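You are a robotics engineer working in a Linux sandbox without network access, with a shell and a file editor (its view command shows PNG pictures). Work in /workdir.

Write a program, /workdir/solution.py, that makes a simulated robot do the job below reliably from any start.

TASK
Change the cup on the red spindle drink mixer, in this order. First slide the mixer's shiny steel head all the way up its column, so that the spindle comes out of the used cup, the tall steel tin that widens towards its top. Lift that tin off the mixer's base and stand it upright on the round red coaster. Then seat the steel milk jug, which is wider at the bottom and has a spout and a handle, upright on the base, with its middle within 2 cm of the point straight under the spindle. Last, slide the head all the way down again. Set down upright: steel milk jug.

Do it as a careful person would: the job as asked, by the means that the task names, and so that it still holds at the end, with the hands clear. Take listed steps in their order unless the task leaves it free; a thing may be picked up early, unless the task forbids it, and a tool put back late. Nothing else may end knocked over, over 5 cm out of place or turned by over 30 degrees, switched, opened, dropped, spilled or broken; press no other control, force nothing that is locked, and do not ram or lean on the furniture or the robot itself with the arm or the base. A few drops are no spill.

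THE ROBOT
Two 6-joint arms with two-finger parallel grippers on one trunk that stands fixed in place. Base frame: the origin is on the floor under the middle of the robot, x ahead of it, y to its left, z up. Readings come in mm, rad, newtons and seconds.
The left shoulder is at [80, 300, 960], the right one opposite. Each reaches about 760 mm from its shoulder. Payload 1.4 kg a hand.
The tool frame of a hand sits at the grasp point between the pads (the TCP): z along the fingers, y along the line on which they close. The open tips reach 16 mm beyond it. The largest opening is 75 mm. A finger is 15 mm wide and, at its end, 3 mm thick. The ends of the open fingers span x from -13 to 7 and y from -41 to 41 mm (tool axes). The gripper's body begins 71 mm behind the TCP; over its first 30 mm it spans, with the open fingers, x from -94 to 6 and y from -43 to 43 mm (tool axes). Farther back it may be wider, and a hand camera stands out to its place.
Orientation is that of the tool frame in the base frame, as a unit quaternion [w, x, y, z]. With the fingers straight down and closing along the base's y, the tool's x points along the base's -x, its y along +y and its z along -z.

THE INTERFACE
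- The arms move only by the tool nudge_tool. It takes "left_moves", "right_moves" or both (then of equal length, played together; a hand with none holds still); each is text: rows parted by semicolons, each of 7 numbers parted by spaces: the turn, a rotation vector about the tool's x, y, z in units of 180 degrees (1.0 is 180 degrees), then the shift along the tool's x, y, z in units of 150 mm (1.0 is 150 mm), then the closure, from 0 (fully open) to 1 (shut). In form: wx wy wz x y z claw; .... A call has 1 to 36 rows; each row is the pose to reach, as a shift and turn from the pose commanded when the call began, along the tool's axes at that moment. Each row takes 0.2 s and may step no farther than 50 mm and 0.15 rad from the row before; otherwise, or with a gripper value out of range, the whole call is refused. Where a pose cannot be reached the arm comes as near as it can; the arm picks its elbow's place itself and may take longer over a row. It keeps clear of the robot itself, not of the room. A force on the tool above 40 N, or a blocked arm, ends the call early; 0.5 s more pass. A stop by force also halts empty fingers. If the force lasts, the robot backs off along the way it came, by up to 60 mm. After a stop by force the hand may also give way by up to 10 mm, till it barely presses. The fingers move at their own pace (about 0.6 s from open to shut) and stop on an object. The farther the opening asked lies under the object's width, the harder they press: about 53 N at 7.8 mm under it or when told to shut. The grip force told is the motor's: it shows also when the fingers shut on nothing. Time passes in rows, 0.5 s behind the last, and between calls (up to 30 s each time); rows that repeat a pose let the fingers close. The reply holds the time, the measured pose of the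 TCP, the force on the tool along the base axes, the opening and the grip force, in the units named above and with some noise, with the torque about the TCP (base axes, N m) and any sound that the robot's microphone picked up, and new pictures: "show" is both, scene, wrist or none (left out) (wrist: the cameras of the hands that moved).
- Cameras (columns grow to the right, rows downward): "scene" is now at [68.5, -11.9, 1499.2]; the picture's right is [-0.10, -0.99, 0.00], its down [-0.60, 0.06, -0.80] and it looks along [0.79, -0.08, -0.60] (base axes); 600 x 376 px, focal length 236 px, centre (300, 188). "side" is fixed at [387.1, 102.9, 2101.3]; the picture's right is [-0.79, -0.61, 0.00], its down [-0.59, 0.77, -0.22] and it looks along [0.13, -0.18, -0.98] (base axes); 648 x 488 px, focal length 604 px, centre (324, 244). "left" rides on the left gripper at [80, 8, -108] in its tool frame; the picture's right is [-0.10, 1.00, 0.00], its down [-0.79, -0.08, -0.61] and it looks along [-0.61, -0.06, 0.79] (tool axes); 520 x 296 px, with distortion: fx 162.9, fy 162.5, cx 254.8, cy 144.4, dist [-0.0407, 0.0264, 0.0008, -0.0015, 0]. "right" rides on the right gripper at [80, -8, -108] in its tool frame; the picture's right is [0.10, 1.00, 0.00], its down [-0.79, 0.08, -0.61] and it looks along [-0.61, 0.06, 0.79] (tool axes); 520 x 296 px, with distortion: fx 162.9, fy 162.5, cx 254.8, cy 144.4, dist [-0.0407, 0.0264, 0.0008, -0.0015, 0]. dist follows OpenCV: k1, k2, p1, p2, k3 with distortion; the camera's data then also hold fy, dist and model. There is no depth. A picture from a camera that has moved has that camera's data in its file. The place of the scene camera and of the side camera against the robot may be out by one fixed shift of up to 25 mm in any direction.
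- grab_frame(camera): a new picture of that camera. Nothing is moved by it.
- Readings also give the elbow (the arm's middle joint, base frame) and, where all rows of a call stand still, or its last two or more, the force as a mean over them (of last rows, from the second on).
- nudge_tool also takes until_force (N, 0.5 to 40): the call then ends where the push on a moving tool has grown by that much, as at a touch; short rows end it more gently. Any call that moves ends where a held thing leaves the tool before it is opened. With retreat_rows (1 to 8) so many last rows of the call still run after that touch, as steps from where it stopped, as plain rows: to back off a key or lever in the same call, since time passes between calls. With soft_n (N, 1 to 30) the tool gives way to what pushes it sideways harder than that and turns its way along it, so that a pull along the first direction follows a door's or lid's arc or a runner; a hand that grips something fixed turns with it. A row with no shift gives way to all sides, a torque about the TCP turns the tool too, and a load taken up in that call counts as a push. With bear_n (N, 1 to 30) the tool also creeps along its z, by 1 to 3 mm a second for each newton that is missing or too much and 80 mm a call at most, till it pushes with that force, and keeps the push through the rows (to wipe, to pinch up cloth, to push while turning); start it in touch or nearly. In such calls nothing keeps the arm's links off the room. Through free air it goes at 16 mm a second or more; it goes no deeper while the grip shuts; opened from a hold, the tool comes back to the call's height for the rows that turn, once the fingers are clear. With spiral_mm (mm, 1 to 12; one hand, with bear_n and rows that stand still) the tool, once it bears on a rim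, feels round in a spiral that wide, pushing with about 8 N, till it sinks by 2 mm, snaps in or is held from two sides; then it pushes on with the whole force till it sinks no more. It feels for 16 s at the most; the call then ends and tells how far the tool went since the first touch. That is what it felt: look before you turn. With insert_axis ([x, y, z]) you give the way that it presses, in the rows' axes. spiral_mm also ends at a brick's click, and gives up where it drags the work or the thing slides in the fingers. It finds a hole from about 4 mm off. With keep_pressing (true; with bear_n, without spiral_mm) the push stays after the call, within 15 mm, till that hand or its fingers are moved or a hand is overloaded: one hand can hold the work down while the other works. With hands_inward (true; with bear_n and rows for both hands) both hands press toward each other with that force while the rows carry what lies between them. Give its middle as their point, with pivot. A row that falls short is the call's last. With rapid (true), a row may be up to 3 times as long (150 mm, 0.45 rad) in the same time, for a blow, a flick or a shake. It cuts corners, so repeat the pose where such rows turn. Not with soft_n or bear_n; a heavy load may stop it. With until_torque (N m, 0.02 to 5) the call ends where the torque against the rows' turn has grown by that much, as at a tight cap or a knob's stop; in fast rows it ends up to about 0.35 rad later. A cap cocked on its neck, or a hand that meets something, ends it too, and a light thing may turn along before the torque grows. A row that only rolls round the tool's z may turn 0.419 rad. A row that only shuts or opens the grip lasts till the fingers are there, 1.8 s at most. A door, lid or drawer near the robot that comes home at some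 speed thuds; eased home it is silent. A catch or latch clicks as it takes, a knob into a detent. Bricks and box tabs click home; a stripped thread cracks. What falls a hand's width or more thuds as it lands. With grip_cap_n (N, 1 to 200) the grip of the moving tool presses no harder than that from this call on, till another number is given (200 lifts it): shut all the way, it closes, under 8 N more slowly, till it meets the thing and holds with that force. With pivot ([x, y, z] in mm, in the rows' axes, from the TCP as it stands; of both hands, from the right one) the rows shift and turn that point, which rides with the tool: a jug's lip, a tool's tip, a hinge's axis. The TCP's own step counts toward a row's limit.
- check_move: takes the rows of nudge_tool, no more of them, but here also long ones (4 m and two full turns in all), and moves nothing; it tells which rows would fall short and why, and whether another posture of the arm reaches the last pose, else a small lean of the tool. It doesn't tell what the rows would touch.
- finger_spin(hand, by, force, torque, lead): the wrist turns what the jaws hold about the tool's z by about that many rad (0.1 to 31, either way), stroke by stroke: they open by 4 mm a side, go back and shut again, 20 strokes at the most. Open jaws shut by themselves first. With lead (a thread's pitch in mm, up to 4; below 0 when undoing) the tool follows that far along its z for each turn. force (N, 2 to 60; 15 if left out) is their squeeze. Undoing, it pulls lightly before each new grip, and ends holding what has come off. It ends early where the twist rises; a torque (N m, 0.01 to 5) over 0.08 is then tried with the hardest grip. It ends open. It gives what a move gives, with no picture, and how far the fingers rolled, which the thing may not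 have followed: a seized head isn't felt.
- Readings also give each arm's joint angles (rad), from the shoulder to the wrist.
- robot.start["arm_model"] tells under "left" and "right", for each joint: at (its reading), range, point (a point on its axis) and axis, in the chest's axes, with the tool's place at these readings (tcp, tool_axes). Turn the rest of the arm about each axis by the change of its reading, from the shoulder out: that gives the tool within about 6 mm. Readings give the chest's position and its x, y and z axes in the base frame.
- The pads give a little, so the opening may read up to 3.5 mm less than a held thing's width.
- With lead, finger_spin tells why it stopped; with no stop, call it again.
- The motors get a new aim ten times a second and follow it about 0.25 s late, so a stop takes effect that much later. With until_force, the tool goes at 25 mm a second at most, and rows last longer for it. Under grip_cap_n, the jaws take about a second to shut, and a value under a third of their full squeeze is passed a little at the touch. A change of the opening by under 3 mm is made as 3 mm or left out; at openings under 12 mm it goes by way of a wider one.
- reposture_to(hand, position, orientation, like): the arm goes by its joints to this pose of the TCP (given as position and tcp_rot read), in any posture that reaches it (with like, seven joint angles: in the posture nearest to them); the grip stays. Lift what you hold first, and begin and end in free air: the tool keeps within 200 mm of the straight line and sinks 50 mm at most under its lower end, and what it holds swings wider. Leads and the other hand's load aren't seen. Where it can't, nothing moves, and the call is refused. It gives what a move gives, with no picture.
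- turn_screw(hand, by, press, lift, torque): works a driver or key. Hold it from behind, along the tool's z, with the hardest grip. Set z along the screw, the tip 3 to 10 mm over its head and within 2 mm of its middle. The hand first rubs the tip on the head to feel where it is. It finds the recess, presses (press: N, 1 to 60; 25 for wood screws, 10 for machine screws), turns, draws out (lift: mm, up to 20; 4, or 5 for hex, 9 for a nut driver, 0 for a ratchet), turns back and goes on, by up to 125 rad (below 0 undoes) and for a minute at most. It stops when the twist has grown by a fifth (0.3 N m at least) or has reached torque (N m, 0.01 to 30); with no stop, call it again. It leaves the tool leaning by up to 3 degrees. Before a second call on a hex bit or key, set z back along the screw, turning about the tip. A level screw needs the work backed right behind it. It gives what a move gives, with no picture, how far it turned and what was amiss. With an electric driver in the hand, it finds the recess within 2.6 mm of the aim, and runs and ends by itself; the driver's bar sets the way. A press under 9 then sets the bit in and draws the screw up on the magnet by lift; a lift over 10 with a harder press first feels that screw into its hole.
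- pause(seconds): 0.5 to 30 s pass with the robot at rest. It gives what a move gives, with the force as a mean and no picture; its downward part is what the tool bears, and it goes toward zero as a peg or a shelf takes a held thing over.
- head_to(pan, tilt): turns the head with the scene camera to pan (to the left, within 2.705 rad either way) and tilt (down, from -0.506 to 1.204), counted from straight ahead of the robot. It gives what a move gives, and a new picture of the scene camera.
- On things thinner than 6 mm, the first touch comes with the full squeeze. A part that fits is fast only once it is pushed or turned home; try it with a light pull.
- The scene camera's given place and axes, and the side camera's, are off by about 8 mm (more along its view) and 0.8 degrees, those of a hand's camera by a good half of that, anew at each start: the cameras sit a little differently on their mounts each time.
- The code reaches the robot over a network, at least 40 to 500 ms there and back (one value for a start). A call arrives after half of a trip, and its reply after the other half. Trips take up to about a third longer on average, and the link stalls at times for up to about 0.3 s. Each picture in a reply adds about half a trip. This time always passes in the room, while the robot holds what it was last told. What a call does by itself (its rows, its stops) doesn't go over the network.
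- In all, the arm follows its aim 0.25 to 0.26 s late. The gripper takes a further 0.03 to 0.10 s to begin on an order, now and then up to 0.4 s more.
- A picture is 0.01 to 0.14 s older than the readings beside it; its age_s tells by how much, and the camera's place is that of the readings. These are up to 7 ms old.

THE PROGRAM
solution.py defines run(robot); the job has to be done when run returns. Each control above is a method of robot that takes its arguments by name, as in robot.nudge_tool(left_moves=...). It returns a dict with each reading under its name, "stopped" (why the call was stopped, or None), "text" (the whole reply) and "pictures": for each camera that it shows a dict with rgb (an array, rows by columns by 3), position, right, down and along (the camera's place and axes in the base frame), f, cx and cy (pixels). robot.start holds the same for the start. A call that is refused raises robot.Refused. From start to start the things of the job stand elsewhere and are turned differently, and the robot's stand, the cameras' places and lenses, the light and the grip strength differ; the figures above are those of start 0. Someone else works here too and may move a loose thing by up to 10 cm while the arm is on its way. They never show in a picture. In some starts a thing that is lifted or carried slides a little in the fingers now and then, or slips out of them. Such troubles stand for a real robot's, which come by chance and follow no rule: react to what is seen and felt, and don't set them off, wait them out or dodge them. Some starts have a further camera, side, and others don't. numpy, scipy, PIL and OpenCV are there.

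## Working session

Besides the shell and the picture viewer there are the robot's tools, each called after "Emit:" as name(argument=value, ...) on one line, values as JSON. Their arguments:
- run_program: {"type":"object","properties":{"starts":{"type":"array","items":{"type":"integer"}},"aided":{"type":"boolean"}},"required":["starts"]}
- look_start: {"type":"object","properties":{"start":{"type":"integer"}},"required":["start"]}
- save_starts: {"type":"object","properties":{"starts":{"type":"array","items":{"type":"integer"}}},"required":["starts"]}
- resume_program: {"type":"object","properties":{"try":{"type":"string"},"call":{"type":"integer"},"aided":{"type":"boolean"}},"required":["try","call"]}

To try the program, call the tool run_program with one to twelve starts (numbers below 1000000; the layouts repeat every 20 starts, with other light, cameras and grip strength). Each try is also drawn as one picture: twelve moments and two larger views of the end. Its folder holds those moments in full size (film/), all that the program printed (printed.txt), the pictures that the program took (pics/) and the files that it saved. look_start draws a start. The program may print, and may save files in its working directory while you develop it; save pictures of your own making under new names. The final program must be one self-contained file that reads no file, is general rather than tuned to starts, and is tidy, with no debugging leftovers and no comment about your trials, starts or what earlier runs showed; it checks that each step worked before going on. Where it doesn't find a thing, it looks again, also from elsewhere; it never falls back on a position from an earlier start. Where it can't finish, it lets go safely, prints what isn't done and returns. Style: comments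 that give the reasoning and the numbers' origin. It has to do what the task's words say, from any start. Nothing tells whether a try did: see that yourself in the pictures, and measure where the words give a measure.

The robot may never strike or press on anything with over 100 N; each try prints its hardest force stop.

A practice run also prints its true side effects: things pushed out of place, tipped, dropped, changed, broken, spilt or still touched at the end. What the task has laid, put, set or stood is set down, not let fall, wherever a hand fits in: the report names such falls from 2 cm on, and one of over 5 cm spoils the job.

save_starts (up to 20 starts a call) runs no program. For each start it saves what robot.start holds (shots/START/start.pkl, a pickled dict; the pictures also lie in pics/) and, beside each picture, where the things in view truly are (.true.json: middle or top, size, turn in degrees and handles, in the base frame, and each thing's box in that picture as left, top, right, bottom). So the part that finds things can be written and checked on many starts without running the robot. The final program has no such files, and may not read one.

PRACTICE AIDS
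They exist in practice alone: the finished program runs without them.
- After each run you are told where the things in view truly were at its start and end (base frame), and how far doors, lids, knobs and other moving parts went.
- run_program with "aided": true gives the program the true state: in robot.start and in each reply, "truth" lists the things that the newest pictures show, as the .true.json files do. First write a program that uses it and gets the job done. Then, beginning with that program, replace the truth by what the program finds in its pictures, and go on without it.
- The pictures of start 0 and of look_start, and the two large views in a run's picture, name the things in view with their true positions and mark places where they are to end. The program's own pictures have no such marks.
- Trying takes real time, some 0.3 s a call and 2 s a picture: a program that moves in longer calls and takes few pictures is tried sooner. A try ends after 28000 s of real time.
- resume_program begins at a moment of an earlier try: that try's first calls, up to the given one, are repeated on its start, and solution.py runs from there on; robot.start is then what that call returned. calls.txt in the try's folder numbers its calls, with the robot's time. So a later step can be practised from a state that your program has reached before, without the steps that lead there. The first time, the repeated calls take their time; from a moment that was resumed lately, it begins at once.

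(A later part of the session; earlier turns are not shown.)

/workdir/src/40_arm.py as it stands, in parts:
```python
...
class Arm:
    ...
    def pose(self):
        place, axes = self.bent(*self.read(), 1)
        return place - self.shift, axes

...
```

Emit:
run_program(starts=[60,61,62,63,64,65,66,67,68,69,70,71], aided=true)

```text
start 60: the program ran to its end; ended at 423 s after 168 calls; force stops 0; side effects: none; picture: runs/016_start60/film.png
truly, at the start (base frame, mm): mixer head middle [684.0, -140.0, 1215.0], slid to -0.0 (shut 0.0, open 120.0); mixing tin middle [670.0, -140.0, 985.0], turned 0.0 degrees; cork coaster middle [617.0, 191.0, 902.0], turned 111.0 degrees; steel milk jug middle [534.0, 72.0, 955.0], turned 0.0 degrees; drink mixer base top [670.0, -140.0, 920.0], turned -90.0 degrees; mixer spindle middle [670.0, -140.0, 1038.0], turned to 0.0 degrees (shut 0.0, open 360.0); rocks glass middle [780.0, 260.0, 943.0], turned 0.0 degrees; garnish drawer middle [692.0, 74.0, 751.0], slid to 0.0 (shut 0.0, open 400.0); drink mixer middle [705.0, -140.0, 1116.0], turned -90.0 degrees; lime half middle [795.0, 125.0, 926.0], turned 0.0 degrees; rocks glass middle [800.0, 480.0, 943.0], turned 0.0 degrees
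truly, at the end (base frame, mm): mixer head middle [684.0, -140.0, 1215.0], slid to -0.0 (shut 0.0, open 120.0); mixing tin middle [619.0, 192.0, 970.0], turned 24.0 degrees; cork coaster middle [617.0, 191.0, 902.0], turned 111.0 degrees; steel milk jug middle [670.0, -153.0, 975.0], turned -73.0 degrees; drink mixer base top [670.0, -140.0, 920.0], turned -90.0 degrees; mixer spindle middle [670.0, -140.0, 1038.0], turned to -0.0 degrees (shut 0.0, open 360.0)
truly, parts that move: mixer head slides from 0 (shut) to 120 (open) mm: -0 at the start, -0 to 120 on the way, -0 at the end; mixer spindle turns from 0 (shut) to 360 (open) degrees: 0 at the start, 0 to 0 on the way, -0 at the end; garnish drawer slides from 0 (shut) to 400 (open) mm: 0 at the start, 0 to 0 on the way, 0 at the end; mixer speed knob turns from 0 (shut) to 120 (open) degrees: 0 at the start, 0 to 0 on the way, 0 at the end; press ram slides from 0 (shut) to 75 (open) mm: -0 at the start, -0 to -0 on the way, -0 at the end
Done.

start 61: the program ran to its end; ended at 727 s after 319 calls; force stops 0; side effects: mixing tin tipped; picture: runs/016_start61/film.png
truly, at the start (base frame, mm): mixer head middle [684.0, -190.0, 1215.0], slid to -0.0 (shut 0.0, open 120.0); mixing tin middle [670.0, -190.0, 985.0], turned 0.0 degrees; cork coaster middle [673.0, 238.0, 902.0], turned -86.0 degrees; steel milk jug middle [531.0, 51.0, 955.0], turned 0.0 degrees; drink mixer base top [670.0, -190.0, 920.0], turned -90.0 degrees; mixer spindle middle [670.0, -190.0, 1038.0], turned to 0.0 degrees (shut 0.0, open 360.0); mixer speed knob middle [760.0, -245.0, 933.0], turned to 0.0 degrees (shut 0.0, open 120.0); drink mixer middle [705.0, -190.0, 1116.0], turned -90.0 degrees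; rocks glass middle [780.0, 210.0, 943.0], turned 0.0 degrees; garnish drawer middle [692.0, 24.0, 751.0], slid to 0.0 (shut 0.0, open 400.0); rocks glass middle [800.0, 430.0, 943.0], turned 0.0 degrees
truly, at the end (base frame, mm): mixer head middle [684.0, -190.0, 1334.0], slid to 119.3 (shut 0.0, open 120.0); mixing tin middle [530.0, -22.0, 936.0], turned -59.0 degrees; cork coaster middle [673.0, 238.0, 902.0], turned -86.0 degrees; steel milk jug middle [531.0, 52.0, 955.0], turned 0.0 degrees; drink mixer base top [670.0, -190.0, 920.0], turned -90.0 degrees; mixer spindle middle [670.0, -190.0, 1157.0], turned to 0.0 degrees (shut 0.0, open 360.0)
truly, parts that move: mixer head slides from 0 (shut) to 120 (open) mm: -0 at the start, -0 to 120 on the way, 119.3 at the end; mixer spindle turns from 0 (shut) to 360 (open) degrees: 0 at the start, 0 to 0 on the way, 0 at the end; mixer speed knob turns from 0 (shut) to 120 (open) degrees: 0 at the start, 0 to 0 on the way, 0 at the end; garnish drawer slides from 0 (shut) to 400 (open) mm: 0 at the start, 0 to 0 on the way, 0 at the end; press ram slides from 0 (shut) to 75 (open) mm: -0 at the start, -0 to -0 on the way, -0 at the end
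Trouble: the fingers didn't shut on the tin's wall.
Trouble: the fingers didn't shut on the tin's wall.
Trouble: the fingers didn't shut on the tin's wall.
Trouble: the fingers didn't shut on the tin's wall.
Trouble: the fingers didn't shut on the tin's wall.
Trouble: the fingers didn't shut on the tin's wall.
Trouble: the fingers didn't shut on the tin's wall.
Trouble: the fingers didn't shut on the tin's wall.
Trouble: the fingers didn't shut on the tin's wall.
Trouble: the fingers didn't shut on the tin's wall.
Trouble: the fingers didn't shut on the tin's wall.
Trouble: no picture shows the tin.
Trouble: no picture shows the tin.
Not done: stand the tin on the coaster; seat the jug under the spindle; slide the head down.

start 62: the program ran to its end; ended at 315 s after 143 calls; force stops 0; side effects: none; picture: runs/016_start62/film.png
truly, at the start (base frame, mm): mixer head middle [634.0, -190.0, 1215.0], slid to -0.0 (shut 0.0, open 120.0); mixing tin middle [620.0, -190.0, 985.0], turned 0.0 degrees; cork coaster middle [493.0, 143.0, 902.0], turned 9.0 degrees; steel milk jug middle [551.0, 13.0, 955.0], turned 0.0 degrees; drink mixer base top [620.0, -190.0, 920.0], turned -90.0 degrees; mixer spindle middle [620.0, -190.0, 1038.0], turned to 0.0 degrees (shut 0.0, open 360.0); drink mixer middle [655.0, -190.0, 1116.0], turned -90.0 degrees; rocks glass middle [730.0, 210.0, 943.0], turned 0.0 degrees
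truly, at the end (base frame, mm): mixer head middle [634.0, -190.0, 1215.0], slid to -0.0 (shut 0.0, open 120.0); mixing tin middle [498.0, 150.0, 970.0], turned 50.0 degrees; cork coaster middle [493.0, 143.0, 902.0], turned 9.0 degrees; steel milk jug middle [618.0, -203.0, 975.0], turned -44.0 degrees; drink mixer base top [620.0, -190.0, 920.0], turned -90.0 degrees; mixer spindle middle [620.0, -190.0, 1038.0], turned to 0.0 degrees (shut 0.0, open 360.0)
truly, parts that move: mixer head slides from 0 (shut) to 120 (open) mm: -0 at the start, -0 to 120 on the way, -0 at the end; mixer spindle turns from 0 (shut) to 360 (open) degrees: 0 at the start, 0 to 0 on the way, 0 at the end; mixer speed knob turns from 0 (shut) to 120 (open) degrees: 0 at the start, 0 to 0 on the way, 0 at the end; garnish drawer slides from 0 (shut) to 400 (open) mm: 0 at the start, 0 to 0 on the way, 0 at the end; press ram slides from 0 (shut) to 75 (open) mm: -0 at the start, -0 to -0 on the way, -0 at the end
Done.

start 63: the program ran to its end; ended at 451 s after 198 calls; force stops 0; side effects: none; picture: runs/016_start63/film.png
truly, at the start (base frame, mm): mixer head middle [684.0, -240.0, 1215.0], slid to -0.0 (shut 0.0, open 120.0); mixing tin middle [670.0, -240.0, 985.0], turned 0.0 degrees; cork coaster middle [535.0, 252.0, 902.0], turned -80.0 degrees; steel milk jug middle [594.0, 44.0, 955.0], turned 0.0 degrees; drink mixer base top [670.0, -240.0, 920.0], turned -90.0 degrees; mixer spindle middle [670.0, -240.0, 1038.0], turned to 0.0 degrees (shut 0.0, open 360.0); mixer speed knob middle [760.0, -295.0, 933.0], turned to 0.0 degrees (shut 0.0, open 120.0); drink mixer middle [705.0, -240.0, 1116.0], turned -90.0 degrees; rocks glass middle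 [780.0, 160.0, 943.0], turned 0.0 degrees; rocks glass middle [800.0, 380.0, 943.0], turned 0.0 degrees; garnish drawer middle [692.0, -26.0, 751.0], slid to 0.0 (shut 0.0, open 400.0)
truly, at the end (base frame, mm): mixer head middle [684.0, -240.0, 1215.0], slid to -0.0 (shut 0.0, open 120.0); mixing tin middle [542.0, 255.0, 970.0], turned 21.0 degrees; cork coaster middle [536.0, 252.0, 902.0], turned -80.0 degrees; steel milk jug middle [668.0, -254.0, 975.0], turned -35.0 degrees; drink mixer base top [670.0, -240.0, 920.0], turned -90.0 degrees; mixer spindle middle [670.0, -240.0, 1038.0], turned to -0.0 degrees (shut 0.0, open 360.0)
truly, parts that move: mixer head slides from 0 (shut) to 120 (open) mm: -0 at the start, -0 to 120 on the way, -0 at the end; mixer spindle turns from 0 (shut) to 360 (open) degrees: 0 at the start, 0 to 0 on the way, -0 at the end; mixer speed knob turns from 0 (shut) to 120 (open) degrees: 0 at the start, 0 to 0 on the way, 0 at the end; garnish drawer slides from 0 (shut) to 400 (open) mm: 0 at the start, 0 to 0 on the way, 0 at the end; press ram slides from 0 (shut) to 75 (open) mm: -0 at the start, -0 to -0 on the way, -0 at the end
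Done.

start 64: the program ran to its end; ended at 362 s after 174 calls; force stops 0; side effects: none; picture: runs/016_start64/film.png
truly, at the start (base frame, mm): mixer head middle [684.0, -190.0, 1215.0], slid to -0.0 (shut 0.0, open 120.0); mixing tin middle [670.0, -190.0, 985.0], turned 0.0 degrees; cork coaster middle [549.0, 314.0, 902.0], turned 12.0 degrees; steel milk jug middle [531.0, 86.0, 955.0], turned 0.0 degrees; drink mixer base top [670.0, -190.0, 920.0], turned -90.0 degrees; mixer spindle middle [670.0, -190.0, 1038.0], turned to 0.0 degrees (shut 0.0, open 360.0); mixer speed knob middle [760.0, -245.0, 933.0], turned to 0.0 degrees (shut 0.0, open 120.0); drink mixer middle [705.0, -190.0, 1116.0], turned -90.0 degrees; rocks glass middle [780.0, 210.0, 943.0], turned 0.0 degrees; garnish drawer middle [692.0, 24.0, 751.0], slid to 0.0 (shut 0.0, open 400.0); rocks glass middle [800.0, 430.0, 943.0], turned 0.0 degrees
truly, at the end (base frame, mm): mixer head middle [684.0, -190.0, 1215.0], slid to -0.0 (shut 0.0, open 120.0); mixing tin middle [560.0, 311.0, 970.0], turned 10.0 degrees; cork coaster middle [549.0, 314.0, 902.0], turned 12.0 degrees; steel milk jug middle [671.0, -199.0, 975.0], turned -43.0 degrees; drink mixer base top [670.0, -190.0, 920.0], turned -90.0 degrees; mixer spindle middle [670.0, -190.0, 1038.0], turned to 0.0 degrees (shut 0.0, open 360.0)
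truly, parts that move: mixer head slides from 0 (shut) to 120 (open) mm: -0 at the start, -0 to 120 on the way, -0 at the end; mixer spindle turns from 0 (shut) to 360 (open) degrees: 0 at the start, 0 to 0 on the way, 0 at the end; mixer speed knob turns from 0 (shut) to 120 (open) degrees: 0 at the start, 0 to 0 on the way, 0 at the end; garnish drawer slides from 0 (shut) to 400 (open) mm: 0 at the start, 0 to 0 on the way, 0 at the end; press ram slides from 0 (shut) to 75 (open) mm: -0 at the start, -0 to -0 on the way, -0 at the end
Done.

start 65: the program ran to its end; ended at 350 s after 165 calls; force stops 0; side effects: none; picture: runs/016_start65/film.png
truly, at the start (base frame, mm): mixer head middle [684.0, -190.0, 1215.0], slid to -0.0 (shut 0.0, open 120.0); mixing tin middle [670.0, -190.0, 985.0], turned 0.0 degrees; cork coaster middle [541.0, 278.0, 902.0], turned 52.0 degrees; steel milk jug middle [603.0, 101.0, 955.0], turned 0.0 degrees; drink mixer base top [670.0, -190.0, 920.0], turned -90.0 degrees; mixer spindle middle [670.0, -190.0, 1038.0], turned to 0.0 degrees (shut 0.0, open 360.0); mixer speed knob middle [760.0, -245.0, 933.0], turned to 0.0 degrees (shut 0.0, open 120.0); drink mixer middle [705.0, -190.0, 1116.0], turned -90.0 degrees; rocks glass middle [780.0, 210.0, 943.0], turned 0.0 degrees; garnish drawer middle [692.0, 24.0, 751.0], slid to 0.0 (shut 0.0, open 400.0); rocks glass middle [800.0, 430.0, 943.0], turned 0.0 degrees
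truly, at the end (base frame, mm): mixer head middle [684.0, -190.0, 1215.0], slid to -0.0 (shut 0.0, open 120.0); mixing tin middle [552.0, 284.0, 970.0], turned 28.0 degrees; cork coaster middle [541.0, 278.0, 902.0], turned 52.0 degrees; steel milk jug middle [670.0, -206.0, 975.0], turned -43.0 degrees; drink mixer base top [670.0, -190.0, 920.0], turned -90.0 degrees; mixer spindle middle [670.0, -190.0, 1038.0], turned to 0.0 degrees (shut 0.0, open 360.0)
truly, parts that move: mixer head slides from 0 (shut) to 120 (open) mm: -0 at the start, -0 to 120 on the way, -0 at the end; mixer spindle turns from 0 (shut) to 360 (open) degrees: 0 at the start, 0 to 0 on the way, 0 at the end; mixer speed knob turns from 0 (shut) to 120 (open) degrees: 0 at the start, 0 to 0 on the way, 0 at the end; garnish drawer slides from 0 (shut) to 400 (open) mm: 0 at the start, 0 to 0 on the way, 0 at the end; press ram slides from 0 (shut) to 75 (open) mm: -0 at the start, -0 to -0 on the way, -0 at the end
Done.

start 66: the program ran to its end; ended at 491 s after 231 calls; force stops 0; side effects: none; picture: runs/016_start66/film.png
truly, at the start (base frame, mm): mixer head middle [684.0, -190.0, 1215.0], slid to -0.0 (shut 0.0, open 120.0); mixing tin middle [670.0, -190.0, 985.0], turned 0.0 degrees; cork coaster middle [558.0, 318.0, 902.0], turned -104.0 degrees; steel milk jug middle [564.0, 10.0, 955.0], turned 0.0 degrees; drink mixer base top [670.0, -190.0, 920.0], turned -90.0 degrees; mixer spindle middle [670.0, -190.0, 1038.0], turned to 0.0 degrees (shut 0.0, open 360.0); mixer speed knob middle [760.0, -245.0, 933.0], turned to 0.0 degrees (shut 0.0, open 120.0); drink mixer middle [705.0, -190.0, 1116.0], turned -90.0 degrees; rocks glass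 middle [780.0, 210.0, 943.0], turned 0.0 degrees; garnish drawer middle [692.0, 24.0, 751.0], slid to 0.0 (shut 0.0, open 400.0); rocks glass middle [800.0, 430.0, 943.0], turned 0.0 degrees
truly, at the end (base frame, mm): mixer head middle [684.0, -190.0, 1215.0], slid to -0.0 (shut 0.0, open 120.0); mixing tin middle [561.0, 320.0, 970.0], turned 68.0 degrees; cork coaster middle [559.0, 318.0, 902.0], turned -104.0 degrees; steel milk jug middle [668.0, -204.0, 975.0], turned -44.0 degrees; mixer spindle middle [670.0, -190.0, 1038.0], turned to 0.0 degrees (shut 0.0, open 360.0)
truly, parts that move: mixer head slides from 0 (shut) to 120 (open) mm: -0 at the start, -0 to 120 on the way, -0 at the end; mixer spindle turns from 0 (shut) to 360 (open) degrees: 0 at the start, 0 to 0 on the way, 0 at the end; mixer speed knob turns from 0 (shut) to 120 (open) degrees: 0 at the start, 0 to 0 on the way, 0 at the end; garnish drawer slides from 0 (shut) to 400 (open) mm: 0 at the start, 0 to 0 on the way, 0 at the end; press ram slides from 0 (shut) to 75 (open) mm: -0 at the start, -0 to -0 on the way, -0 at the end; ice crusher crank turns from 0 (shut) to 360 (open) degrees: -0 at the start, -0 to -0 on the way, -0 at the end
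Trouble: the right arm was stopped: stopped in row 2 (right hand): the held thing left the tool; the commanded pose is now the measured one.
Done.

start 67: the program ran to its end; ended at 462 s after 194 calls; force stops 0; side effects: none; picture: runs/016_start67/film.png
truly, at the start (base frame, mm): mixer head middle [684.0, -190.0, 1215.0], slid to -0.0 (shut 0.0, open 120.0); mixing tin middle [670.0, -190.0, 985.0], turned 0.0 degrees; cork coaster middle [596.0, 265.0, 902.0], turned 166.0 degrees; steel milk jug middle [615.0, 88.0, 955.0], turned 0.0 degrees; drink mixer base top [670.0, -190.0, 920.0], turned -90.0 degrees; mixer spindle middle [670.0, -190.0, 1038.0], turned to 0.0 degrees (shut 0.0, open 360.0); mixer speed knob middle [760.0, -245.0, 933.0], turned to 0.0 degrees (shut 0.0, open 120.0); drink mixer middle [705.0, -190.0, 1116.0], turned -90.0 degrees; rocks glass middle [780.0, 210.0, 943.0], turned 0.0 degrees; garnish drawer middle [692.0, 24.0, 751.0], slid to 0.0 (shut 0.0, open 400.0); rocks glass middle [800.0, 430.0, 943.0], turned 0.0 degrees
truly, at the end (base frame, mm): mixer head middle [684.0, -190.0, 1215.0], slid to -0.0 (shut 0.0, open 120.0); mixing tin middle [605.0, 262.0, 970.0], turned 64.0 degrees; cork coaster middle [596.0, 265.0, 902.0], turned 166.0 degrees; steel milk jug middle [668.0, -198.0, 975.0], turned -53.0 degrees; drink mixer base top [670.0, -190.0, 920.0], turned -90.0 degrees; mixer spindle middle [670.0, -190.0, 1038.0], turned to -0.0 degrees (shut 0.0, open 360.0)
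truly, parts that move: mixer head slides from 0 (shut) to 120 (open) mm: -0 at the start, -0 to 120 on the way, -0 at the end; mixer spindle turns from 0 (shut) to 360 (open) degrees: 0 at the start, 0 to 0 on the way, -0 at the end; mixer speed knob turns from 0 (shut) to 120 (open) degrees: 0 at the start, 0 to 0 on the way, 0 at the end; garnish drawer slides from 0 (shut) to 400 (open) mm: 0 at the start, 0 to 0 on the way, 0 at the end; press ram slides from 0 (shut) to 75 (open) mm: -0 at the start, -0 to -0 on the way, -0 at the end; ice crusher crank turns from 0 (shut) to 360 (open) degrees: -0 at the start, -0 to -0 on the way, -0 at the end
Done.

start 68: the program ran to its end; ended at 307 s after 147 calls; force stops 0; side effects: mixing tin tipped; picture: runs/016_start68/film.png
truly, at the start (base frame, mm): mixer head middle [684.0, -140.0, 1215.0], slid to -0.0 (shut 0.0, open 120.0); mixing tin middle [670.0, -140.0, 985.0], turned 0.0 degrees; cork coaster middle [625.0, 294.0, 902.0], turned -165.0 degrees; steel milk jug middle [620.0, 46.0, 955.0], turned 0.0 degrees; drink mixer base top [670.0, -140.0, 920.0], turned -90.0 degrees; mixer spindle middle [670.0, -140.0, 1038.0], turned to 0.0 degrees (shut 0.0, open 360.0); rocks glass middle [780.0, 260.0, 943.0], turned 0.0 degrees; garnish drawer middle [692.0, 74.0, 751.0], slid to 0.0 (shut 0.0, open 400.0); drink mixer middle [705.0, -140.0, 1116.0], turned -90.0 degrees; lime half middle [795.0, 125.0, 926.0], turned 0.0 degrees; rocks glass middle [800.0, 480.0, 943.0], turned 0.0 degrees
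truly, at the end (base frame, mm): mixer head middle [684.0, -140.0, 1335.0], slid to 119.9 (shut 0.0, open 120.0); mixing tin middle [645.0, 156.0, 936.0], turned -161.0 degrees; cork coaster middle [625.0, 289.0, 902.0], turned -166.0 degrees; steel milk jug middle [619.0, 46.0, 955.0], turned 0.0 degrees; drink mixer base top [670.0, -140.0, 920.0], turned -90.0 degrees; mixer spindle middle [670.0, -140.0, 1158.0], turned to -0.0 degrees (shut 0.0, open 360.0)
truly, parts that move: mixer head slides from 0 (shut) to 120 (open) mm: -0 at the start, -0 to 120 on the way, 119.9 at the end; mixer spindle turns from 0 (shut) to 360 (open) degrees: 0 at the start, 0 to 0 on the way, -0 at the end; garnish drawer slides from 0 (shut) to 400 (open) mm: 0 at the start, 0 to 0 on the way, 0 at the end; mixer speed knob turns from 0 (shut) to 120 (open) degrees: 0 at the start, 0 to 0 on the way, 0 at the end; press ram slides from 0 (shut) to 75 (open) mm: -0 at the start, -0 to -0 on the way, -0 at the end; ice crusher crank turns from 0 (shut) to 360 (open) degrees: -0 at the start, -0 to -0 on the way, -0 at the end
Trouble: the right arm was stopped: stopped in row 10 (right hand): the held thing left the tool; the commanded pose is now the measured one.
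Trouble: the hand's camera doesn't show the tin where it should stand.
Trouble: the left arm was stopped: stopped in row 6 (left hand): the held thing left the tool; the commanded pose is now the measured one.
Trouble: no picture shows the tin.
Trouble: no picture shows the tin.
Not done: stand the tin on the coaster; seat the jug under the spindle; slide the head down.

start 69: the program ran to its end; ended at 521 s after 241 calls; force stops 0; side effects: none; picture: runs/016_start69/film.png
truly, at the start (base frame, mm): mixer head middle [684.0, -240.0, 1215.0], slid to -0.0 (shut 0.0, open 120.0); mixing tin middle [670.0, -240.0, 985.0], turned 0.0 degrees; cork coaster middle [664.0, 266.0, 902.0], turned -95.0 degrees; steel milk jug middle [577.0, -35.0, 955.0], turned 0.0 degrees; drink mixer base top [670.0, -240.0, 920.0], turned -90.0 degrees; mixer spindle middle [670.0, -240.0, 1038.0], turned to 0.0 degrees (shut 0.0, open 360.0); drink mixer middle [705.0, -240.0, 1116.0], turned -90.0 degrees; rocks glass middle [780.0, 160.0, 943.0], turned 0.0 degrees; rocks glass middle [800.0, 380.0, 943.0], turned 0.0 degrees; garnish drawer middle [692.0, -26.0, 751.0], slid to 0.0 (shut 0.0, open 400.0)
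truly, at the end (base frame, mm): mixer head middle [684.0, -240.0, 1215.0], slid to -0.0 (shut 0.0, open 120.0); mixing tin middle [676.0, 267.0, 970.0], turned 80.0 degrees; cork coaster middle [664.0, 266.0, 902.0], turned -95.0 degrees; steel milk jug middle [674.0, -253.0, 975.0], turned -36.0 degrees; mixer spindle middle [670.0, -240.0, 1038.0], turned to -0.0 degrees (shut 0.0, open 360.0)
truly, parts that move: mixer head slides from 0 (shut) to 120 (open) mm: -0 at the start, -0 to 120 on the way, -0 at the end; mixer spindle turns from 0 (shut) to 360 (open) degrees: 0 at the start, 0 to 0 on the way, -0 at the end; garnish drawer slides from 0 (shut) to 400 (open) mm: 0 at the start, 0 to 0 on the way, 0 at the end; mixer speed knob turns from 0 (shut) to 120 (open) degrees: 0 at the start, 0 to 0 on the way, 0 at the end; press ram slides from 0 (shut) to 75 (open) mm: -0 at the start, -0 to -0 on the way, -0 at the end; ice crusher crank turns from 0 (shut) to 360 (open) degrees: -0 at the start, -0 to -0 on the way, -0 at the end; ice crusher lid turns from 0 (shut) to 105 (open) degrees: -0 at the start, -0 to -0 on the way, -0 at the end; ice crusher drawer slides from 0 (shut) to 100 (open) mm: -0 at the start, -0 to -0 on the way, -0 at the end
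Trouble: the left hand's camera doesn't show the tin where it stood.
Trouble: the right hand is held up 11 mm from its aim.
Done.

start 70: the program ran to its end; ended at 525 s after 244 calls; force stops 0; side effects: none; picture: runs/016_start70/film.png
truly, at the start (base frame, mm): mixer head middle [684.0, -290.0, 1215.0], slid to -0.0 (shut 0.0, open 120.0); mixing tin middle [670.0, -290.0, 985.0], turned 0.0 degrees; cork coaster middle [578.0, 238.0, 902.0], turned -142.0 degrees; steel milk jug middle [601.0, -137.0, 955.0], turned 0.0 degrees; drink mixer base top [670.0, -290.0, 920.0], turned -90.0 degrees; mixer spindle middle [670.0, -290.0, 1038.0], turned to 0.0 degrees (shut 0.0, open 360.0); drink mixer middle [705.0, -290.0, 1116.0], turned -90.0 degrees; mixer speed knob middle [760.0, -345.0, 933.0], turned to 0.0 degrees (shut 0.0, open 120.0); garnish drawer middle [692.0, -76.0, 751.0], slid to 0.0 (shut 0.0, open 400.0); rocks glass middle [800.0, 330.0, 943.0], turned 0.0 degrees; rocks glass middle [780.0, 110.0, 943.0], turned 0.0 degrees; lime half middle [795.0, -100.0, 926.0], turned 0.0 degrees
truly, at the end (base frame, mm): mixer head middle [684.0, -290.0, 1215.0], slid to -0.0 (shut 0.0, open 120.0); mixing tin middle [580.0, 250.0, 970.0], turned 103.0 degrees; cork coaster middle [579.0, 238.0, 902.0], turned -142.0 degrees; steel milk jug middle [678.0, -301.0, 975.0], turned -42.0 degrees; drink mixer base top [670.0, -290.0, 920.0], turned -90.0 degrees; mixer spindle middle [670.0, -290.0, 1038.0], turned to -0.0 degrees (shut 0.0, open 360.0)
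truly, parts that move: mixer head slides from 0 (shut) to 120 (open) mm: -0 at the start, -0 to 120 on the way, -0 at the end; mixer spindle turns from 0 (shut) to 360 (open) degrees: 0 at the start, 0 to 0 on the way, -0 at the end; mixer speed knob turns from 0 (shut) to 120 (open) degrees: 0 at the start, 0 to 0 on the way, 0 at the end; garnish drawer slides from 0 (shut) to 400 (open) mm: 0 at the start, 0 to 0 on the way, 0 at the end; press ram slides from 0 (shut) to 75 (open) mm: -0 at the start, -0 to -0 on the way, -0 at the end; ice crusher crank turns from 0 (shut) to 360 (open) degrees: -0 at the start, -0 to -0 on the way, -0 at the end
Trouble: the right hand's camera doesn't show the jug where it stood.
Done.

start 71: the program ran to its end; ended at 344 s after 154 calls; force stops 0; side effects: none; picture: runs/016_start71/film.png
truly, at the start (base frame, mm): mixer head middle [734.0, -240.0, 1215.0], slid to -0.0 (shut 0.0, open 120.0); mixing tin middle [720.0, -240.0, 985.0], turned 0.0 degrees; cork coaster middle [708.0, 167.0, 902.0], turned -86.0 degrees; steel milk jug middle [570.0, -65.0, 955.0], turned 0.0 degrees; drink mixer base top [720.0, -240.0, 920.0], turned -90.0 degrees; mixer spindle middle [720.0, -240.0, 1038.0], turned to 0.0 degrees (shut 0.0, open 360.0); mixer speed knob middle [810.0, -295.0, 933.0], turned to 0.0 degrees (shut 0.0, open 120.0); drink mixer middle [755.0, -240.0, 1116.0], turned -90.0 degrees
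truly, at the end (base frame, mm): mixer head middle [734.0, -240.0, 1334.0], slid to 118.8 (shut 0.0, open 120.0); mixing tin middle [725.0, 158.0, 970.0], turned 24.0 degrees; cork coaster middle [708.0, 167.0, 902.0], turned -86.0 degrees; steel milk jug middle [570.0, -60.0, 955.0], turned 7.0 degrees; drink mixer base top [720.0, -240.0, 920.0], turned -90.0 degrees; mixer spindle middle [720.0, -240.0, 1157.0], turned to 0.0 degrees (shut 0.0, open 360.0)
truly, parts that move: mixer head slides from 0 (shut) to 120 (open) mm: -0 at the start, -0 to 120 on the way, 118.8 at the end; mixer spindle turns from 0 (shut) to 360 (open) degrees: 0 at the start, 0 to 0 on the way, 0 at the end; mixer speed knob turns from 0 (shut) to 120 (open) degrees: 0 at the start, 0 to 0 on the way, 0 at the end; garnish drawer slides from 0 (shut) to 400 (open) mm: 0 at the start, 0 to 0 on the way, 0 at the end; press ram slides from 0 (shut) to 75 (open) mm: -0 at the start, -0 to -0 on the way, -0 at the end; ice crusher crank turns from 0 (shut) to 360 (open) degrees: -0 at the start, -0 to -0 on the way, -0 at the end
Trouble: the right arm was stopped: stopped in row 7 (right hand): the held thing left the tool; the commanded pose is now the measured one.
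Trouble: the fingers didn't shut on the tin's wall.
Trouble: the tin has slipped out of the fingers.
Trouble: the hand's camera doesn't show the tin where it should stand.
Trouble: no picture shows the tin.
Trouble: no picture shows the tin.
Not done: stand the tin on the coaster; seat the jug under the spindle; slide the head down.
```

```bash
cd /workdir; cat > dev/s.sh <<'E'
#!/bin/bash
# s.sh run pattern [n]
grep -E "$2" /workdir/runs/$1/dbg.txt | sed -E 's/ +/ /g; s/\[ /[/g; s/\. /  /g; s/ +/ /g; s/the commanded pose.*//; s/\.\]/]/g' | cut -c1-${4:-170} | head -${3:-60}
E
chmod +x dev/s.sh; dev/s.sh 016_start61 'PLAN|TROUBLE|grip|HANG|MOVED|hover|let_go' 34
```

```text
 27.5 12 grip 0 9.9 56.0 T[670 -190 920] tilt 0 yaw 0.0 T[515 51 900] tilt 0 yaw 0.0
 64.3 19 grip 45 44.5 0.0 T[670 -190 920] tilt 0 yaw 0.0 T[515 51 900] tilt 0 yaw 0.0
 82.4 27 PLAN tin right -1 25 10.0 [559.3 -105.8 900 ] 20.0
 88.6 29 PLAN tin right -1 25 10.0 [559.3 -105.8 900 ] 20.0
 98.3 34 hover foot [623.5 -200 948 ] op 74.8 trim [3.4 0.6 -5.9] T[670 -190 920] tilt 0 yaw 0.0
110.3 42 grip 0 10.2 56.0 T[669 -191 919] tilt 2 yaw 4.0 T[515 51 900] tilt 0 yaw 0.0
112.4 44 HANG [3 2.8 0.5 0 -11 0 ] bend [-2.6 -1.3 -0.1] handle 9 T[681 -188 942] tilt 10 yaw -7.0
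123.6 50 HANG [4 3.2 0.5 0 -11 0 ] bend [-2.9 -1.8 -0.1] handle 20 T[538 -106 936] tilt 10 yaw 3.0
138.4 60 grip 28.0 28.2 0.0 T[548 -107 897] tilt 6 yaw -2.0 T[515 51 900] tilt 0 yaw 0.0
141.3 61 !! MOVED mixing tin [6 3 -3] yaw -3.0 tilt 0 L [-239.7 491.6 137.8] R [-58.8 -60.6 98.8]
141.3 61 let_go foot [501.6 -117.5 945.3] op 28.2 trim [0 0 0] T[554 -104 900] tilt 0 yaw -3.0
149.0 66 PLAN tin left 1 25 -20.0 None -10.0
158.9 68 PLAN tin left 1 25 -20.0 None -10.0
174.5 75 hover foot [520 -85.8 961.1] op 75.1 trim [3.6 0.3 -6.9] T[554 -104 900] tilt 0 yaw -3.0
182.2 79 grip 0 2.0 55.9 T[566 -107 900] tilt 1 yaw 16.0 T[515 51 900] tilt 0 yaw 0.0
182.2 79 !! TROUBLE in pinch the fingers didn't shut on the tin's wall
185.2 81 grip 28.0 28.2 0.1 T[566 -110 900] tilt 0 yaw 16.0 T[515 51 900] tilt 0 yaw 0.0
188.0 82 let_go foot [503.5 -82.6 941.4] op 28.2 trim [0 0 0] T[566 -110 900] tilt 0 yaw 16.0
194.9 85 PLAN tin left 1 20 -20.0 None -10.0
204.2 87 PLAN tin left 1 20 -20.0 None -10.0
219.5 94 hover foot [522.2 -92.9 960.5] op 74.8 trim [4.4 0 -4.5] T[566 -110 900] tilt 0 yaw 16.0
229.7 100 grip 0 2.0 56.3 T[567 -109 899] tilt 1 yaw 16.0 T[515 51 900] tilt 0 yaw 0.0
229.7 100 !! TROUBLE in pinch the fingers didn't shut on the tin's wall
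232.7 102 grip 28.0 27.9 0.1 T[566 -109 900] tilt 0 yaw 16.0 T[515 51 900] tilt 0 yaw 0.0
235.5 103 let_go foot [514.2 -89.9 939.6] op 27.9 trim [0 0 0] T[566 -109 900] tilt 0 yaw 16.0
242.3 106 PLAN tin left 1 25 -20.0 None -10.0
251.6 108 PLAN tin left 1 20 -20.0 None -10.0
266.3 114 hover foot [519.7 -91.9 961.7] op 74.8 trim [0 0 0] T[566 -109 900] tilt 0 yaw 16.0
276.2 120 grip 0 2.0 55.9 T[567 -109 900] tilt 1 yaw 16.0 T[515 51 900] tilt 0 yaw 0.0
276.2 120 !! TROUBLE in pinch the fingers didn't shut on the tin's wall
279.2 122 grip 28.0 27.9 0.0 T[566 -109 900] tilt 0 yaw 16.0 T[515 51 900] tilt 0 yaw 0.0
282.0 123 let_go foot [512.1 -89.9 936.8] op 27.9 trim [0 0 0] T[566 -109 900] tilt 0 yaw 16.0
288.9 126 PLAN tin left 1 25 -20.0 None -10.0
298.2 128 PLAN tin left 1 20 -20.0 None -10.0
```

```bash
cd /workdir; dev/s.sh 016_start68 'PLAN|TROUBLE|grip 0|HANG|MOVED|check_hold|let_go|find tin|WATCH' 45
```

```text
 8.6 5 find tin 0 [664 -145.5 920 ] yaw 0 0.29 err [5.7 -0.9 0 ] T[670 -140 920] tilt 0 yaw 0.0
 15.6 7 find tin 45 [658 -144.5 920 ] yaw 0 0.38 err [-0.3 0.1 0 ] T[670 -140 920] tilt 0 yaw 0.0
 28.3 13 grip 0 9.6 59.7 T[670 -140 920] tilt 0 yaw 0.0 T[604 46 900] tilt 0 yaw 0.0
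 87.8 29 PLAN tin right -1 25 20.0 [508.3 -69.6 900 ] 30.0
 94.1 31 find tin 45 [658 -145.5 920 ] yaw 0 0.43 err [-0.3 -0.9 0 ] T[670 -140 920] tilt 0 yaw 0.0
 94.1 31 PLAN tin right -1 25 10.0 [508.3 155.4 900 ] 40.0
 99.4 33 find tin 45 [658.5 -144.5 920 ] yaw 0 0.40 err [0.2 0.1 0 ] T[670 -140 920] tilt 0 yaw 0.0
102.9 36 find tin 110 [705.5 -140.5 920 ] yaw 0 0.36 err [47.2 4.1 0 ] T[670 -140 920] tilt 0 yaw 0.0
109.3 40 grip 0 6.0 59.9 T[672 -143 919] tilt 2 yaw 0.0 T[604 46 900] tilt 0 yaw 0.0
111.1 41 check_hold foot [670 -142.7 940.4] op 6.0 trim [3.4 -2.1 -2.1] T[674 -145 939] tilt 1 yaw 0.0
111.1 42 HANG [2.5 -4 0 1.2 -1 0 ] bend [-0.1 -0.6 -0.7] handle 10 T[674 -145 939] tilt 1 yaw 0.0
115.7 44 check_hold foot [580.5 -125.2 939.8] op 6.0 trim [-0.6 0.6 8 ] T[578 -128 938] tilt 2 yaw 0.0
120.5 46 !! TROUBLE in bring the right arm was stopped: stopped in row 10 (right hand): the held thing left the tool; 
125.8 49 let_go foot [479.8 -79.9 986.9] op 28.0 trim [0 0 0] T[541 -112 900] tilt 0 yaw 2.0
130.9 52 find tin 0 [531.5 -117 900 ] yaw 0 0.34 err [2.2 -0.4 0 ] T[541 -112 900] tilt 0 yaw 2.0
130.9 52 PLAN tin left 1 25 -40.0 None 0.0
139.4 54 PLAN tin left 1 25 -40.0 None 0.0
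167.1 72 grip 0 5.0 60.3 T[540 -108 899] tilt 3 yaw -6.0 T[604 46 900] tilt 0 yaw 0.0
170.2 74 check_hold foot [542.7 -112.4 925.2] op 4.4 trim [-4.3 -3 0.4] T[541 -105 917] tilt 2 yaw -4.0
170.2 75 HANG [-3.5 1.8 -2.5 0.8 -2 0 ] bend [-0.2 -0.8 1.3] handle -40 T[541 -105 917] tilt 2 yaw -4.0
175.5 77 check_hold foot [490.1 -20.4 920.1] op 4.4 trim [-6.2 -0.2 6.7] T[485 -21 917] tilt 3 yaw -5.0
180.3 80 check_hold foot [487.2 85.6 920.2] op 4.4 trim [-7.4 -0.3 1.7] T[485 84 917] tilt 2 yaw -5.0
186.5 83 check_hold foot [520.9 191.7 920.4] op 3.2 trim [-4.1 -2 4.2] T[534 185 909] tilt 10 yaw 21.0
193.8 86 check_hold foot [623.7 297.3 924.9] op 3.2 trim [-0 -1 -2.2] T[641 289 913] tilt 10 yaw 40.0
194.9 88 HANG [-2.5 0.5 -6 1.8 -9 0 ] bend [-0.5 -1 1.1] handle -1 T[641 290 913] tilt 10 yaw 40.0
198.6 90 check_hold foot [624.4 298.7 917.2] op 3.2 trim [-4.4 -0.4 6.4] T[625 292 911] tilt 9 yaw 41.0
199.6 91 check_hold foot [621 298.5 910.1] op 3.2 trim [-4.4 -0.4 6.4] T[622 292 904] tilt 9 yaw 41.0
200.7 92 check_hold foot [621.4 298.5 907.5] op 3.2 trim [-4.4 -0.4 6.4] T[623 292 902] tilt 9 yaw 41.0
201.7 93 check_hold foot [624.1 299 906.2] op 3.2 trim [-4.4 -0.4 6.4] T[624 292 900] tilt 10 yaw 41.0
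207.0 96 let_go foot [570 299.9 951.2] op 28.4 trim [0 0 0] T[641 296 905] tilt 0 yaw 46.0
208.8 98 find tin 45 [644.9 289.9 905 ] yaw 0 0.15 err [15.6 -1.5 0 ] T[641 296 905] tilt 0 yaw 46.0
208.8 98 !! TROUBLE in refine the hand's camera doesn't show the tin where it should stand
213.3 101 find tin 0 [634 297.5 905 ] yaw 0 0.30 err [4.7 6.1 0 ] T[641 296 905] tilt 0 yaw 46.0
213.3 101 PLAN tin left 1 35 0.0 None 0.0
220.6 103 PLAN tin left 1 35 0.0 None 0.0
238.8 115 grip 0 6.4 60.1 T[640 298 904] tilt 2 yaw 40.0 T[604 46 900] tilt 0 yaw 0.0
241.3 116 !! MOVED mixing tin [7 -148 -33] yaw -166.0 tilt 82 L [5.2 43 86.8] R [-324.7 -680.5 141 ]
241.3 116 !! TROUBLE in pinch the left arm was stopped: stopped in row 6 (left hand): the held thing left the tool; 
242.3 117 !! MOVED mixing tin [-2 6 -2] yaw -161.0 tilt 85 L [-1.7 191 119.8] R [-331.7 -532.5 174 ]
246.8 119 let_go foot [597.3 305.2 986.8] op 28.0 trim [0 0 0] T[645 156 870] tilt 85 yaw -161.0
278.6 134 !! TROUBLE in survey no picture shows the tin
306.6 147 !! TROUBLE in survey no picture shows the tin
```

```bash
cd /workdir; dev/s.sh 016_start71 'PLAN|TROUBLE|grip 0|HANG|MOVED|check_hold|let_go|find tin|WATCH|AIM' 62
```

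```text
 9.1 5 find tin 0 [728 -226.5 920 ] yaw 0 0.39 err [2.5 -0.4 0 ] T[720 -240 920] tilt 0 yaw 0.0
 14.5 7 find tin 45 [724 -226.5 920 ] yaw 0 0.39 err [-1.5 -0.4 0 ] T[720 -240 920] tilt 0 yaw 0.0
 27.1 13 grip 0 9.6 52.4 T[720 -240 920] tilt 0 yaw 0.0 T[554 -65 900] tilt 0 yaw 0.0
 90.0 29 PLAN tin right 1 17 10.0 [635.5 73.9 900 ] 30.0
 96.0 31 find tin 45 [725.5 -226 920 ] yaw 0 0.40 err [0 0.1 0 ] T[720 -240 920] tilt 0 yaw 0.0
 96.0 31 PLAN tin right 1 17 20.0 [620.5 73.9 900 ] 30.0
101.4 33 find tin 45 [725.5 -227 920 ] yaw 0 0.41 err [0 -0.9 0 ] T[720 -240 920] tilt 0 yaw 0.0
104.7 35 find tin 110 [803.5 -207 920 ] yaw 0 0.23 err [78 19.1 0 ] T[720 -240 920] tilt 0 yaw 0.0
111.5 39 grip 0 3.5 51.9 T[716 -245 919] tilt 2 yaw -12.0 T[554 -65 900] tilt 0 yaw 0.0
115.9 42 check_hold foot [721.1 -239.9 946.3] op 3.2 trim [-1.4 1.2 18.6] T[713 -244 942] tilt 2 yaw -12.0
115.9 43 HANG [-6 -1.8 -1 -1.5 -0.5 0 ] bend [-0 -6.2 -2.1] handle 20 T[713 -244 942] tilt 2 yaw -12.0
122.3 45 check_hold foot [643.1 -166.1 944.5] op 3.2 trim [-0.5 -2.6 7.5] T[641 -157 947] tilt 2 yaw 8.0
126.7 47 !! MOVED mixing tin [-12 36 -50] yaw -12.0 tilt 0 L [-340.8 518.5 94.4] R [-13.5 47.9 140.8]
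126.7 47 !! TROUBLE in bring the right arm was stopped: stopped in row 7 (right hand): the held thing left the tool; 
132.3 50 let_go foot [611.1 -179.4 1082.6] op 28.2 trim [0 0 0] T[629 -121 900] tilt 0 yaw -12.0
138.2 53 find tin 0 [637.5 -108 900 ] yaw 0 0.30 err [3 -0.9 0 ] T[629 -121 900] tilt 0 yaw -12.0
138.2 53 PLAN tin right -1 17 10.0 [620.5 103.9 900 ] 20.0
146.0 55 PLAN tin right -1 17 10.0 [620.5 103.9 900 ] 20.0
164.1 65 grip 0 1.9 52.0 T[636 -116 900] tilt 1 yaw -26.0 T[554.1 -61.9 900 ] tilt 0 yaw 7.0
164.1 65 !! TROUBLE in pinch the fingers didn't shut on the tin's wall
169.7 68 let_go foot [577.3 -130 937.7] op 27.8 trim [0 0 0] T[635 -116 900] tilt 0 yaw -26.0
175.5 71 PLAN tin right -1 17 10.0 [620.5 103.9 900 ] 20.0
183.1 73 PLAN tin right 1 17 30.0 [620.5 88.9 900 ] 40.0
200.7 83 grip 0 5.1 51.7 T[636 -118 900] tilt 0 yaw -26.0 T[554.1 -61.9 900 ] tilt 0 yaw 7.0
204.8 86 check_hold foot [632.3 -122 927.3] op 4.8 trim [0.2 -0.1 16.1] T[636 -117 923] tilt 1 yaw -24.0
204.8 87 HANG [-3.5 -1.8 -4 0.5 -1.5 0 ] bend [-0.4 -6.9 -1.9] handle 30 T[636 -117 923] tilt 1 yaw -24.0
210.0 88 check_hold foot [612.7 -32.4 1034.1] op 4.8 trim [0.2 -0.1 16.1] T[615 -27 1058] tilt 5 yaw -14.0
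219.2 92 !! TROUBLE in check_hold the tin has slipped out of the fingers
224.7 95 let_go foot [564.9 34.3 939.5] op 27.8 trim [0 0 0] T[617 92 900] tilt 0 yaw 4.0
231.2 98 find tin 0 [623.5 104 900 ] yaw 0 0.32 err [1 -1.9 0 ] T[617 92 900] tilt 0 yaw 4.0
231.2 98 PLAN tin left 1 20 -20.0 None -10.0
239.0 100 PLAN tin left 1 25 -20.0 None 0.0
259.2 112 grip 0 4.5 51.8 T[615 90 900] tilt 0 yaw 4.0 T[554.1 -61.9 900 ] tilt 0 yaw 7.0
261.2 113 check_hold foot [621.4 89 922.9] op 4.5 trim [1 -8.8 -0.7] T[616 89 920] tilt 0 yaw 4.0
261.2 114 HANG [-0.5 -4.5 -2.5 -0.2 -2.5 0 ] bend [2 -2.2 -0.4] handle -20 T[616 89 920] tilt 0 yaw 4.0
266.4 115 check_hold foot [711.5 164.1 931.2] op 4.5 trim [1 -8.8 -0.7] T[710 160 924] tilt 0 yaw 24.0
267.6 117 HANG [-3.5 -6 -4.5 0.5 0 0 ] bend [1.8 -1.5 -0.5] handle -0 T[710 160 924] tilt 0 yaw 24.0
271.6 119 check_hold foot [710.1 164.2 916.5] op 4.5 trim [0 -7.8 -4.1] T[720 158 913] tilt 0 yaw 24.0
271.6 119 AIM [708 164.1 905 ] true goal [708 167 905]
272.8 120 check_hold foot [712.3 163.7 908.3] op 4.5 trim [0 -7.8 -4.1] T[722 158 905] tilt 0 yaw 24.0
273.9 121 check_hold foot [715.1 162.7 908.5] op 4.5 trim [0 -7.8 -4.1] T[724 158 904] tilt 1 yaw 24.0
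279.5 124 let_go foot [657 173.7 944.5] op 27.5 trim [0 0 0] T[725 158 905] tilt 0 yaw 24.0
281.5 126 find tin 45 [741.1 176.1 905 ] yaw 0 0.14 err [10.6 4.2 0 ] T[725 158 905] tilt 0 yaw 24.0
281.5 126 !! TROUBLE in refine the hand's camera doesn't show the tin where it should stand
286.9 129 find tin 0 [733 169.5 905 ] yaw 0 0.21 err [2.5 -2.4 0 ] T[725 158 905] tilt 0 yaw 24.0
290.3 130 find tin 0 [733.5 171.5 905 ] yaw 0 0.24 err [3 -0.4 0 ] T[725 158 905] tilt 0 yaw 24.0
293.1 131 find tin 0 [733 170.5 905 ] yaw 0 0.18 err [2.5 -1.4 0 ] T[725 158 905] tilt 0 yaw 24.0
296.5 133 find tin 0 [738 174.5 905 ] yaw 0 0.17 err [7.5 2.6 0 ] T[725 158 905] tilt 0 yaw 24.0
300.3 135 find tin 0 [911.5 446 900 ] yaw 0 0.10 err [181 274.1 -5 ] T[725 158 905] tilt 0 yaw 24.0
306.9 138 find tin 0 [727 176.5 905 ] yaw 0 0.22 err [-3.5 4.6 0 ] T[725 158 905] tilt 0 yaw 24.0
310.6 140 find tin 0 [721 165 905] yaw 0 0.17 err [-9.5 -6.9 0 ] T[725 158 905] tilt 0 yaw 24.0
315.0 141 !! TROUBLE in survey no picture shows the tin
316.5 142 find tin 0 [733.5 169 905 ] yaw 0 0.21 err [3 -2.9 0 ] T[725 158 905] tilt 0 yaw 24.0
319.5 143 find tin 0 [734 171.5 905 ] yaw 0 0.21 err [3.5 -0.4 0 ] T[725 158 905] tilt 0 yaw 24.0
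321.8 144 find tin 0 [733 169 905] yaw 0 0.22 err [2.5 -2.9 0 ] T[725 158 905] tilt 0 yaw 24.0
324.8 146 find tin 0 [736.5 173.5 905 ] yaw 0 0.19 err [6 1.6 0 ] T[725 158 905] tilt 0 yaw 24.0
328.8 148 find tin 0 [916.5 445.5 900 ] yaw 0 0.13 err [186 273.6 -5 ] T[725 158 905] tilt 0 yaw 24.0
335.6 151 find tin 0 [765 212 900] yaw 0 0.23 err [34.5 40.1 -5 ] T[725 158 905] tilt 0 yaw 24.0
339.4 153 find tin 0 [730.5 168 905 ] yaw 0 0.17 err [0 -3.9 0 ] T[725 158 905] tilt 0 yaw 24.0
343.9 154 !! TROUBLE in survey no picture shows the tin
```

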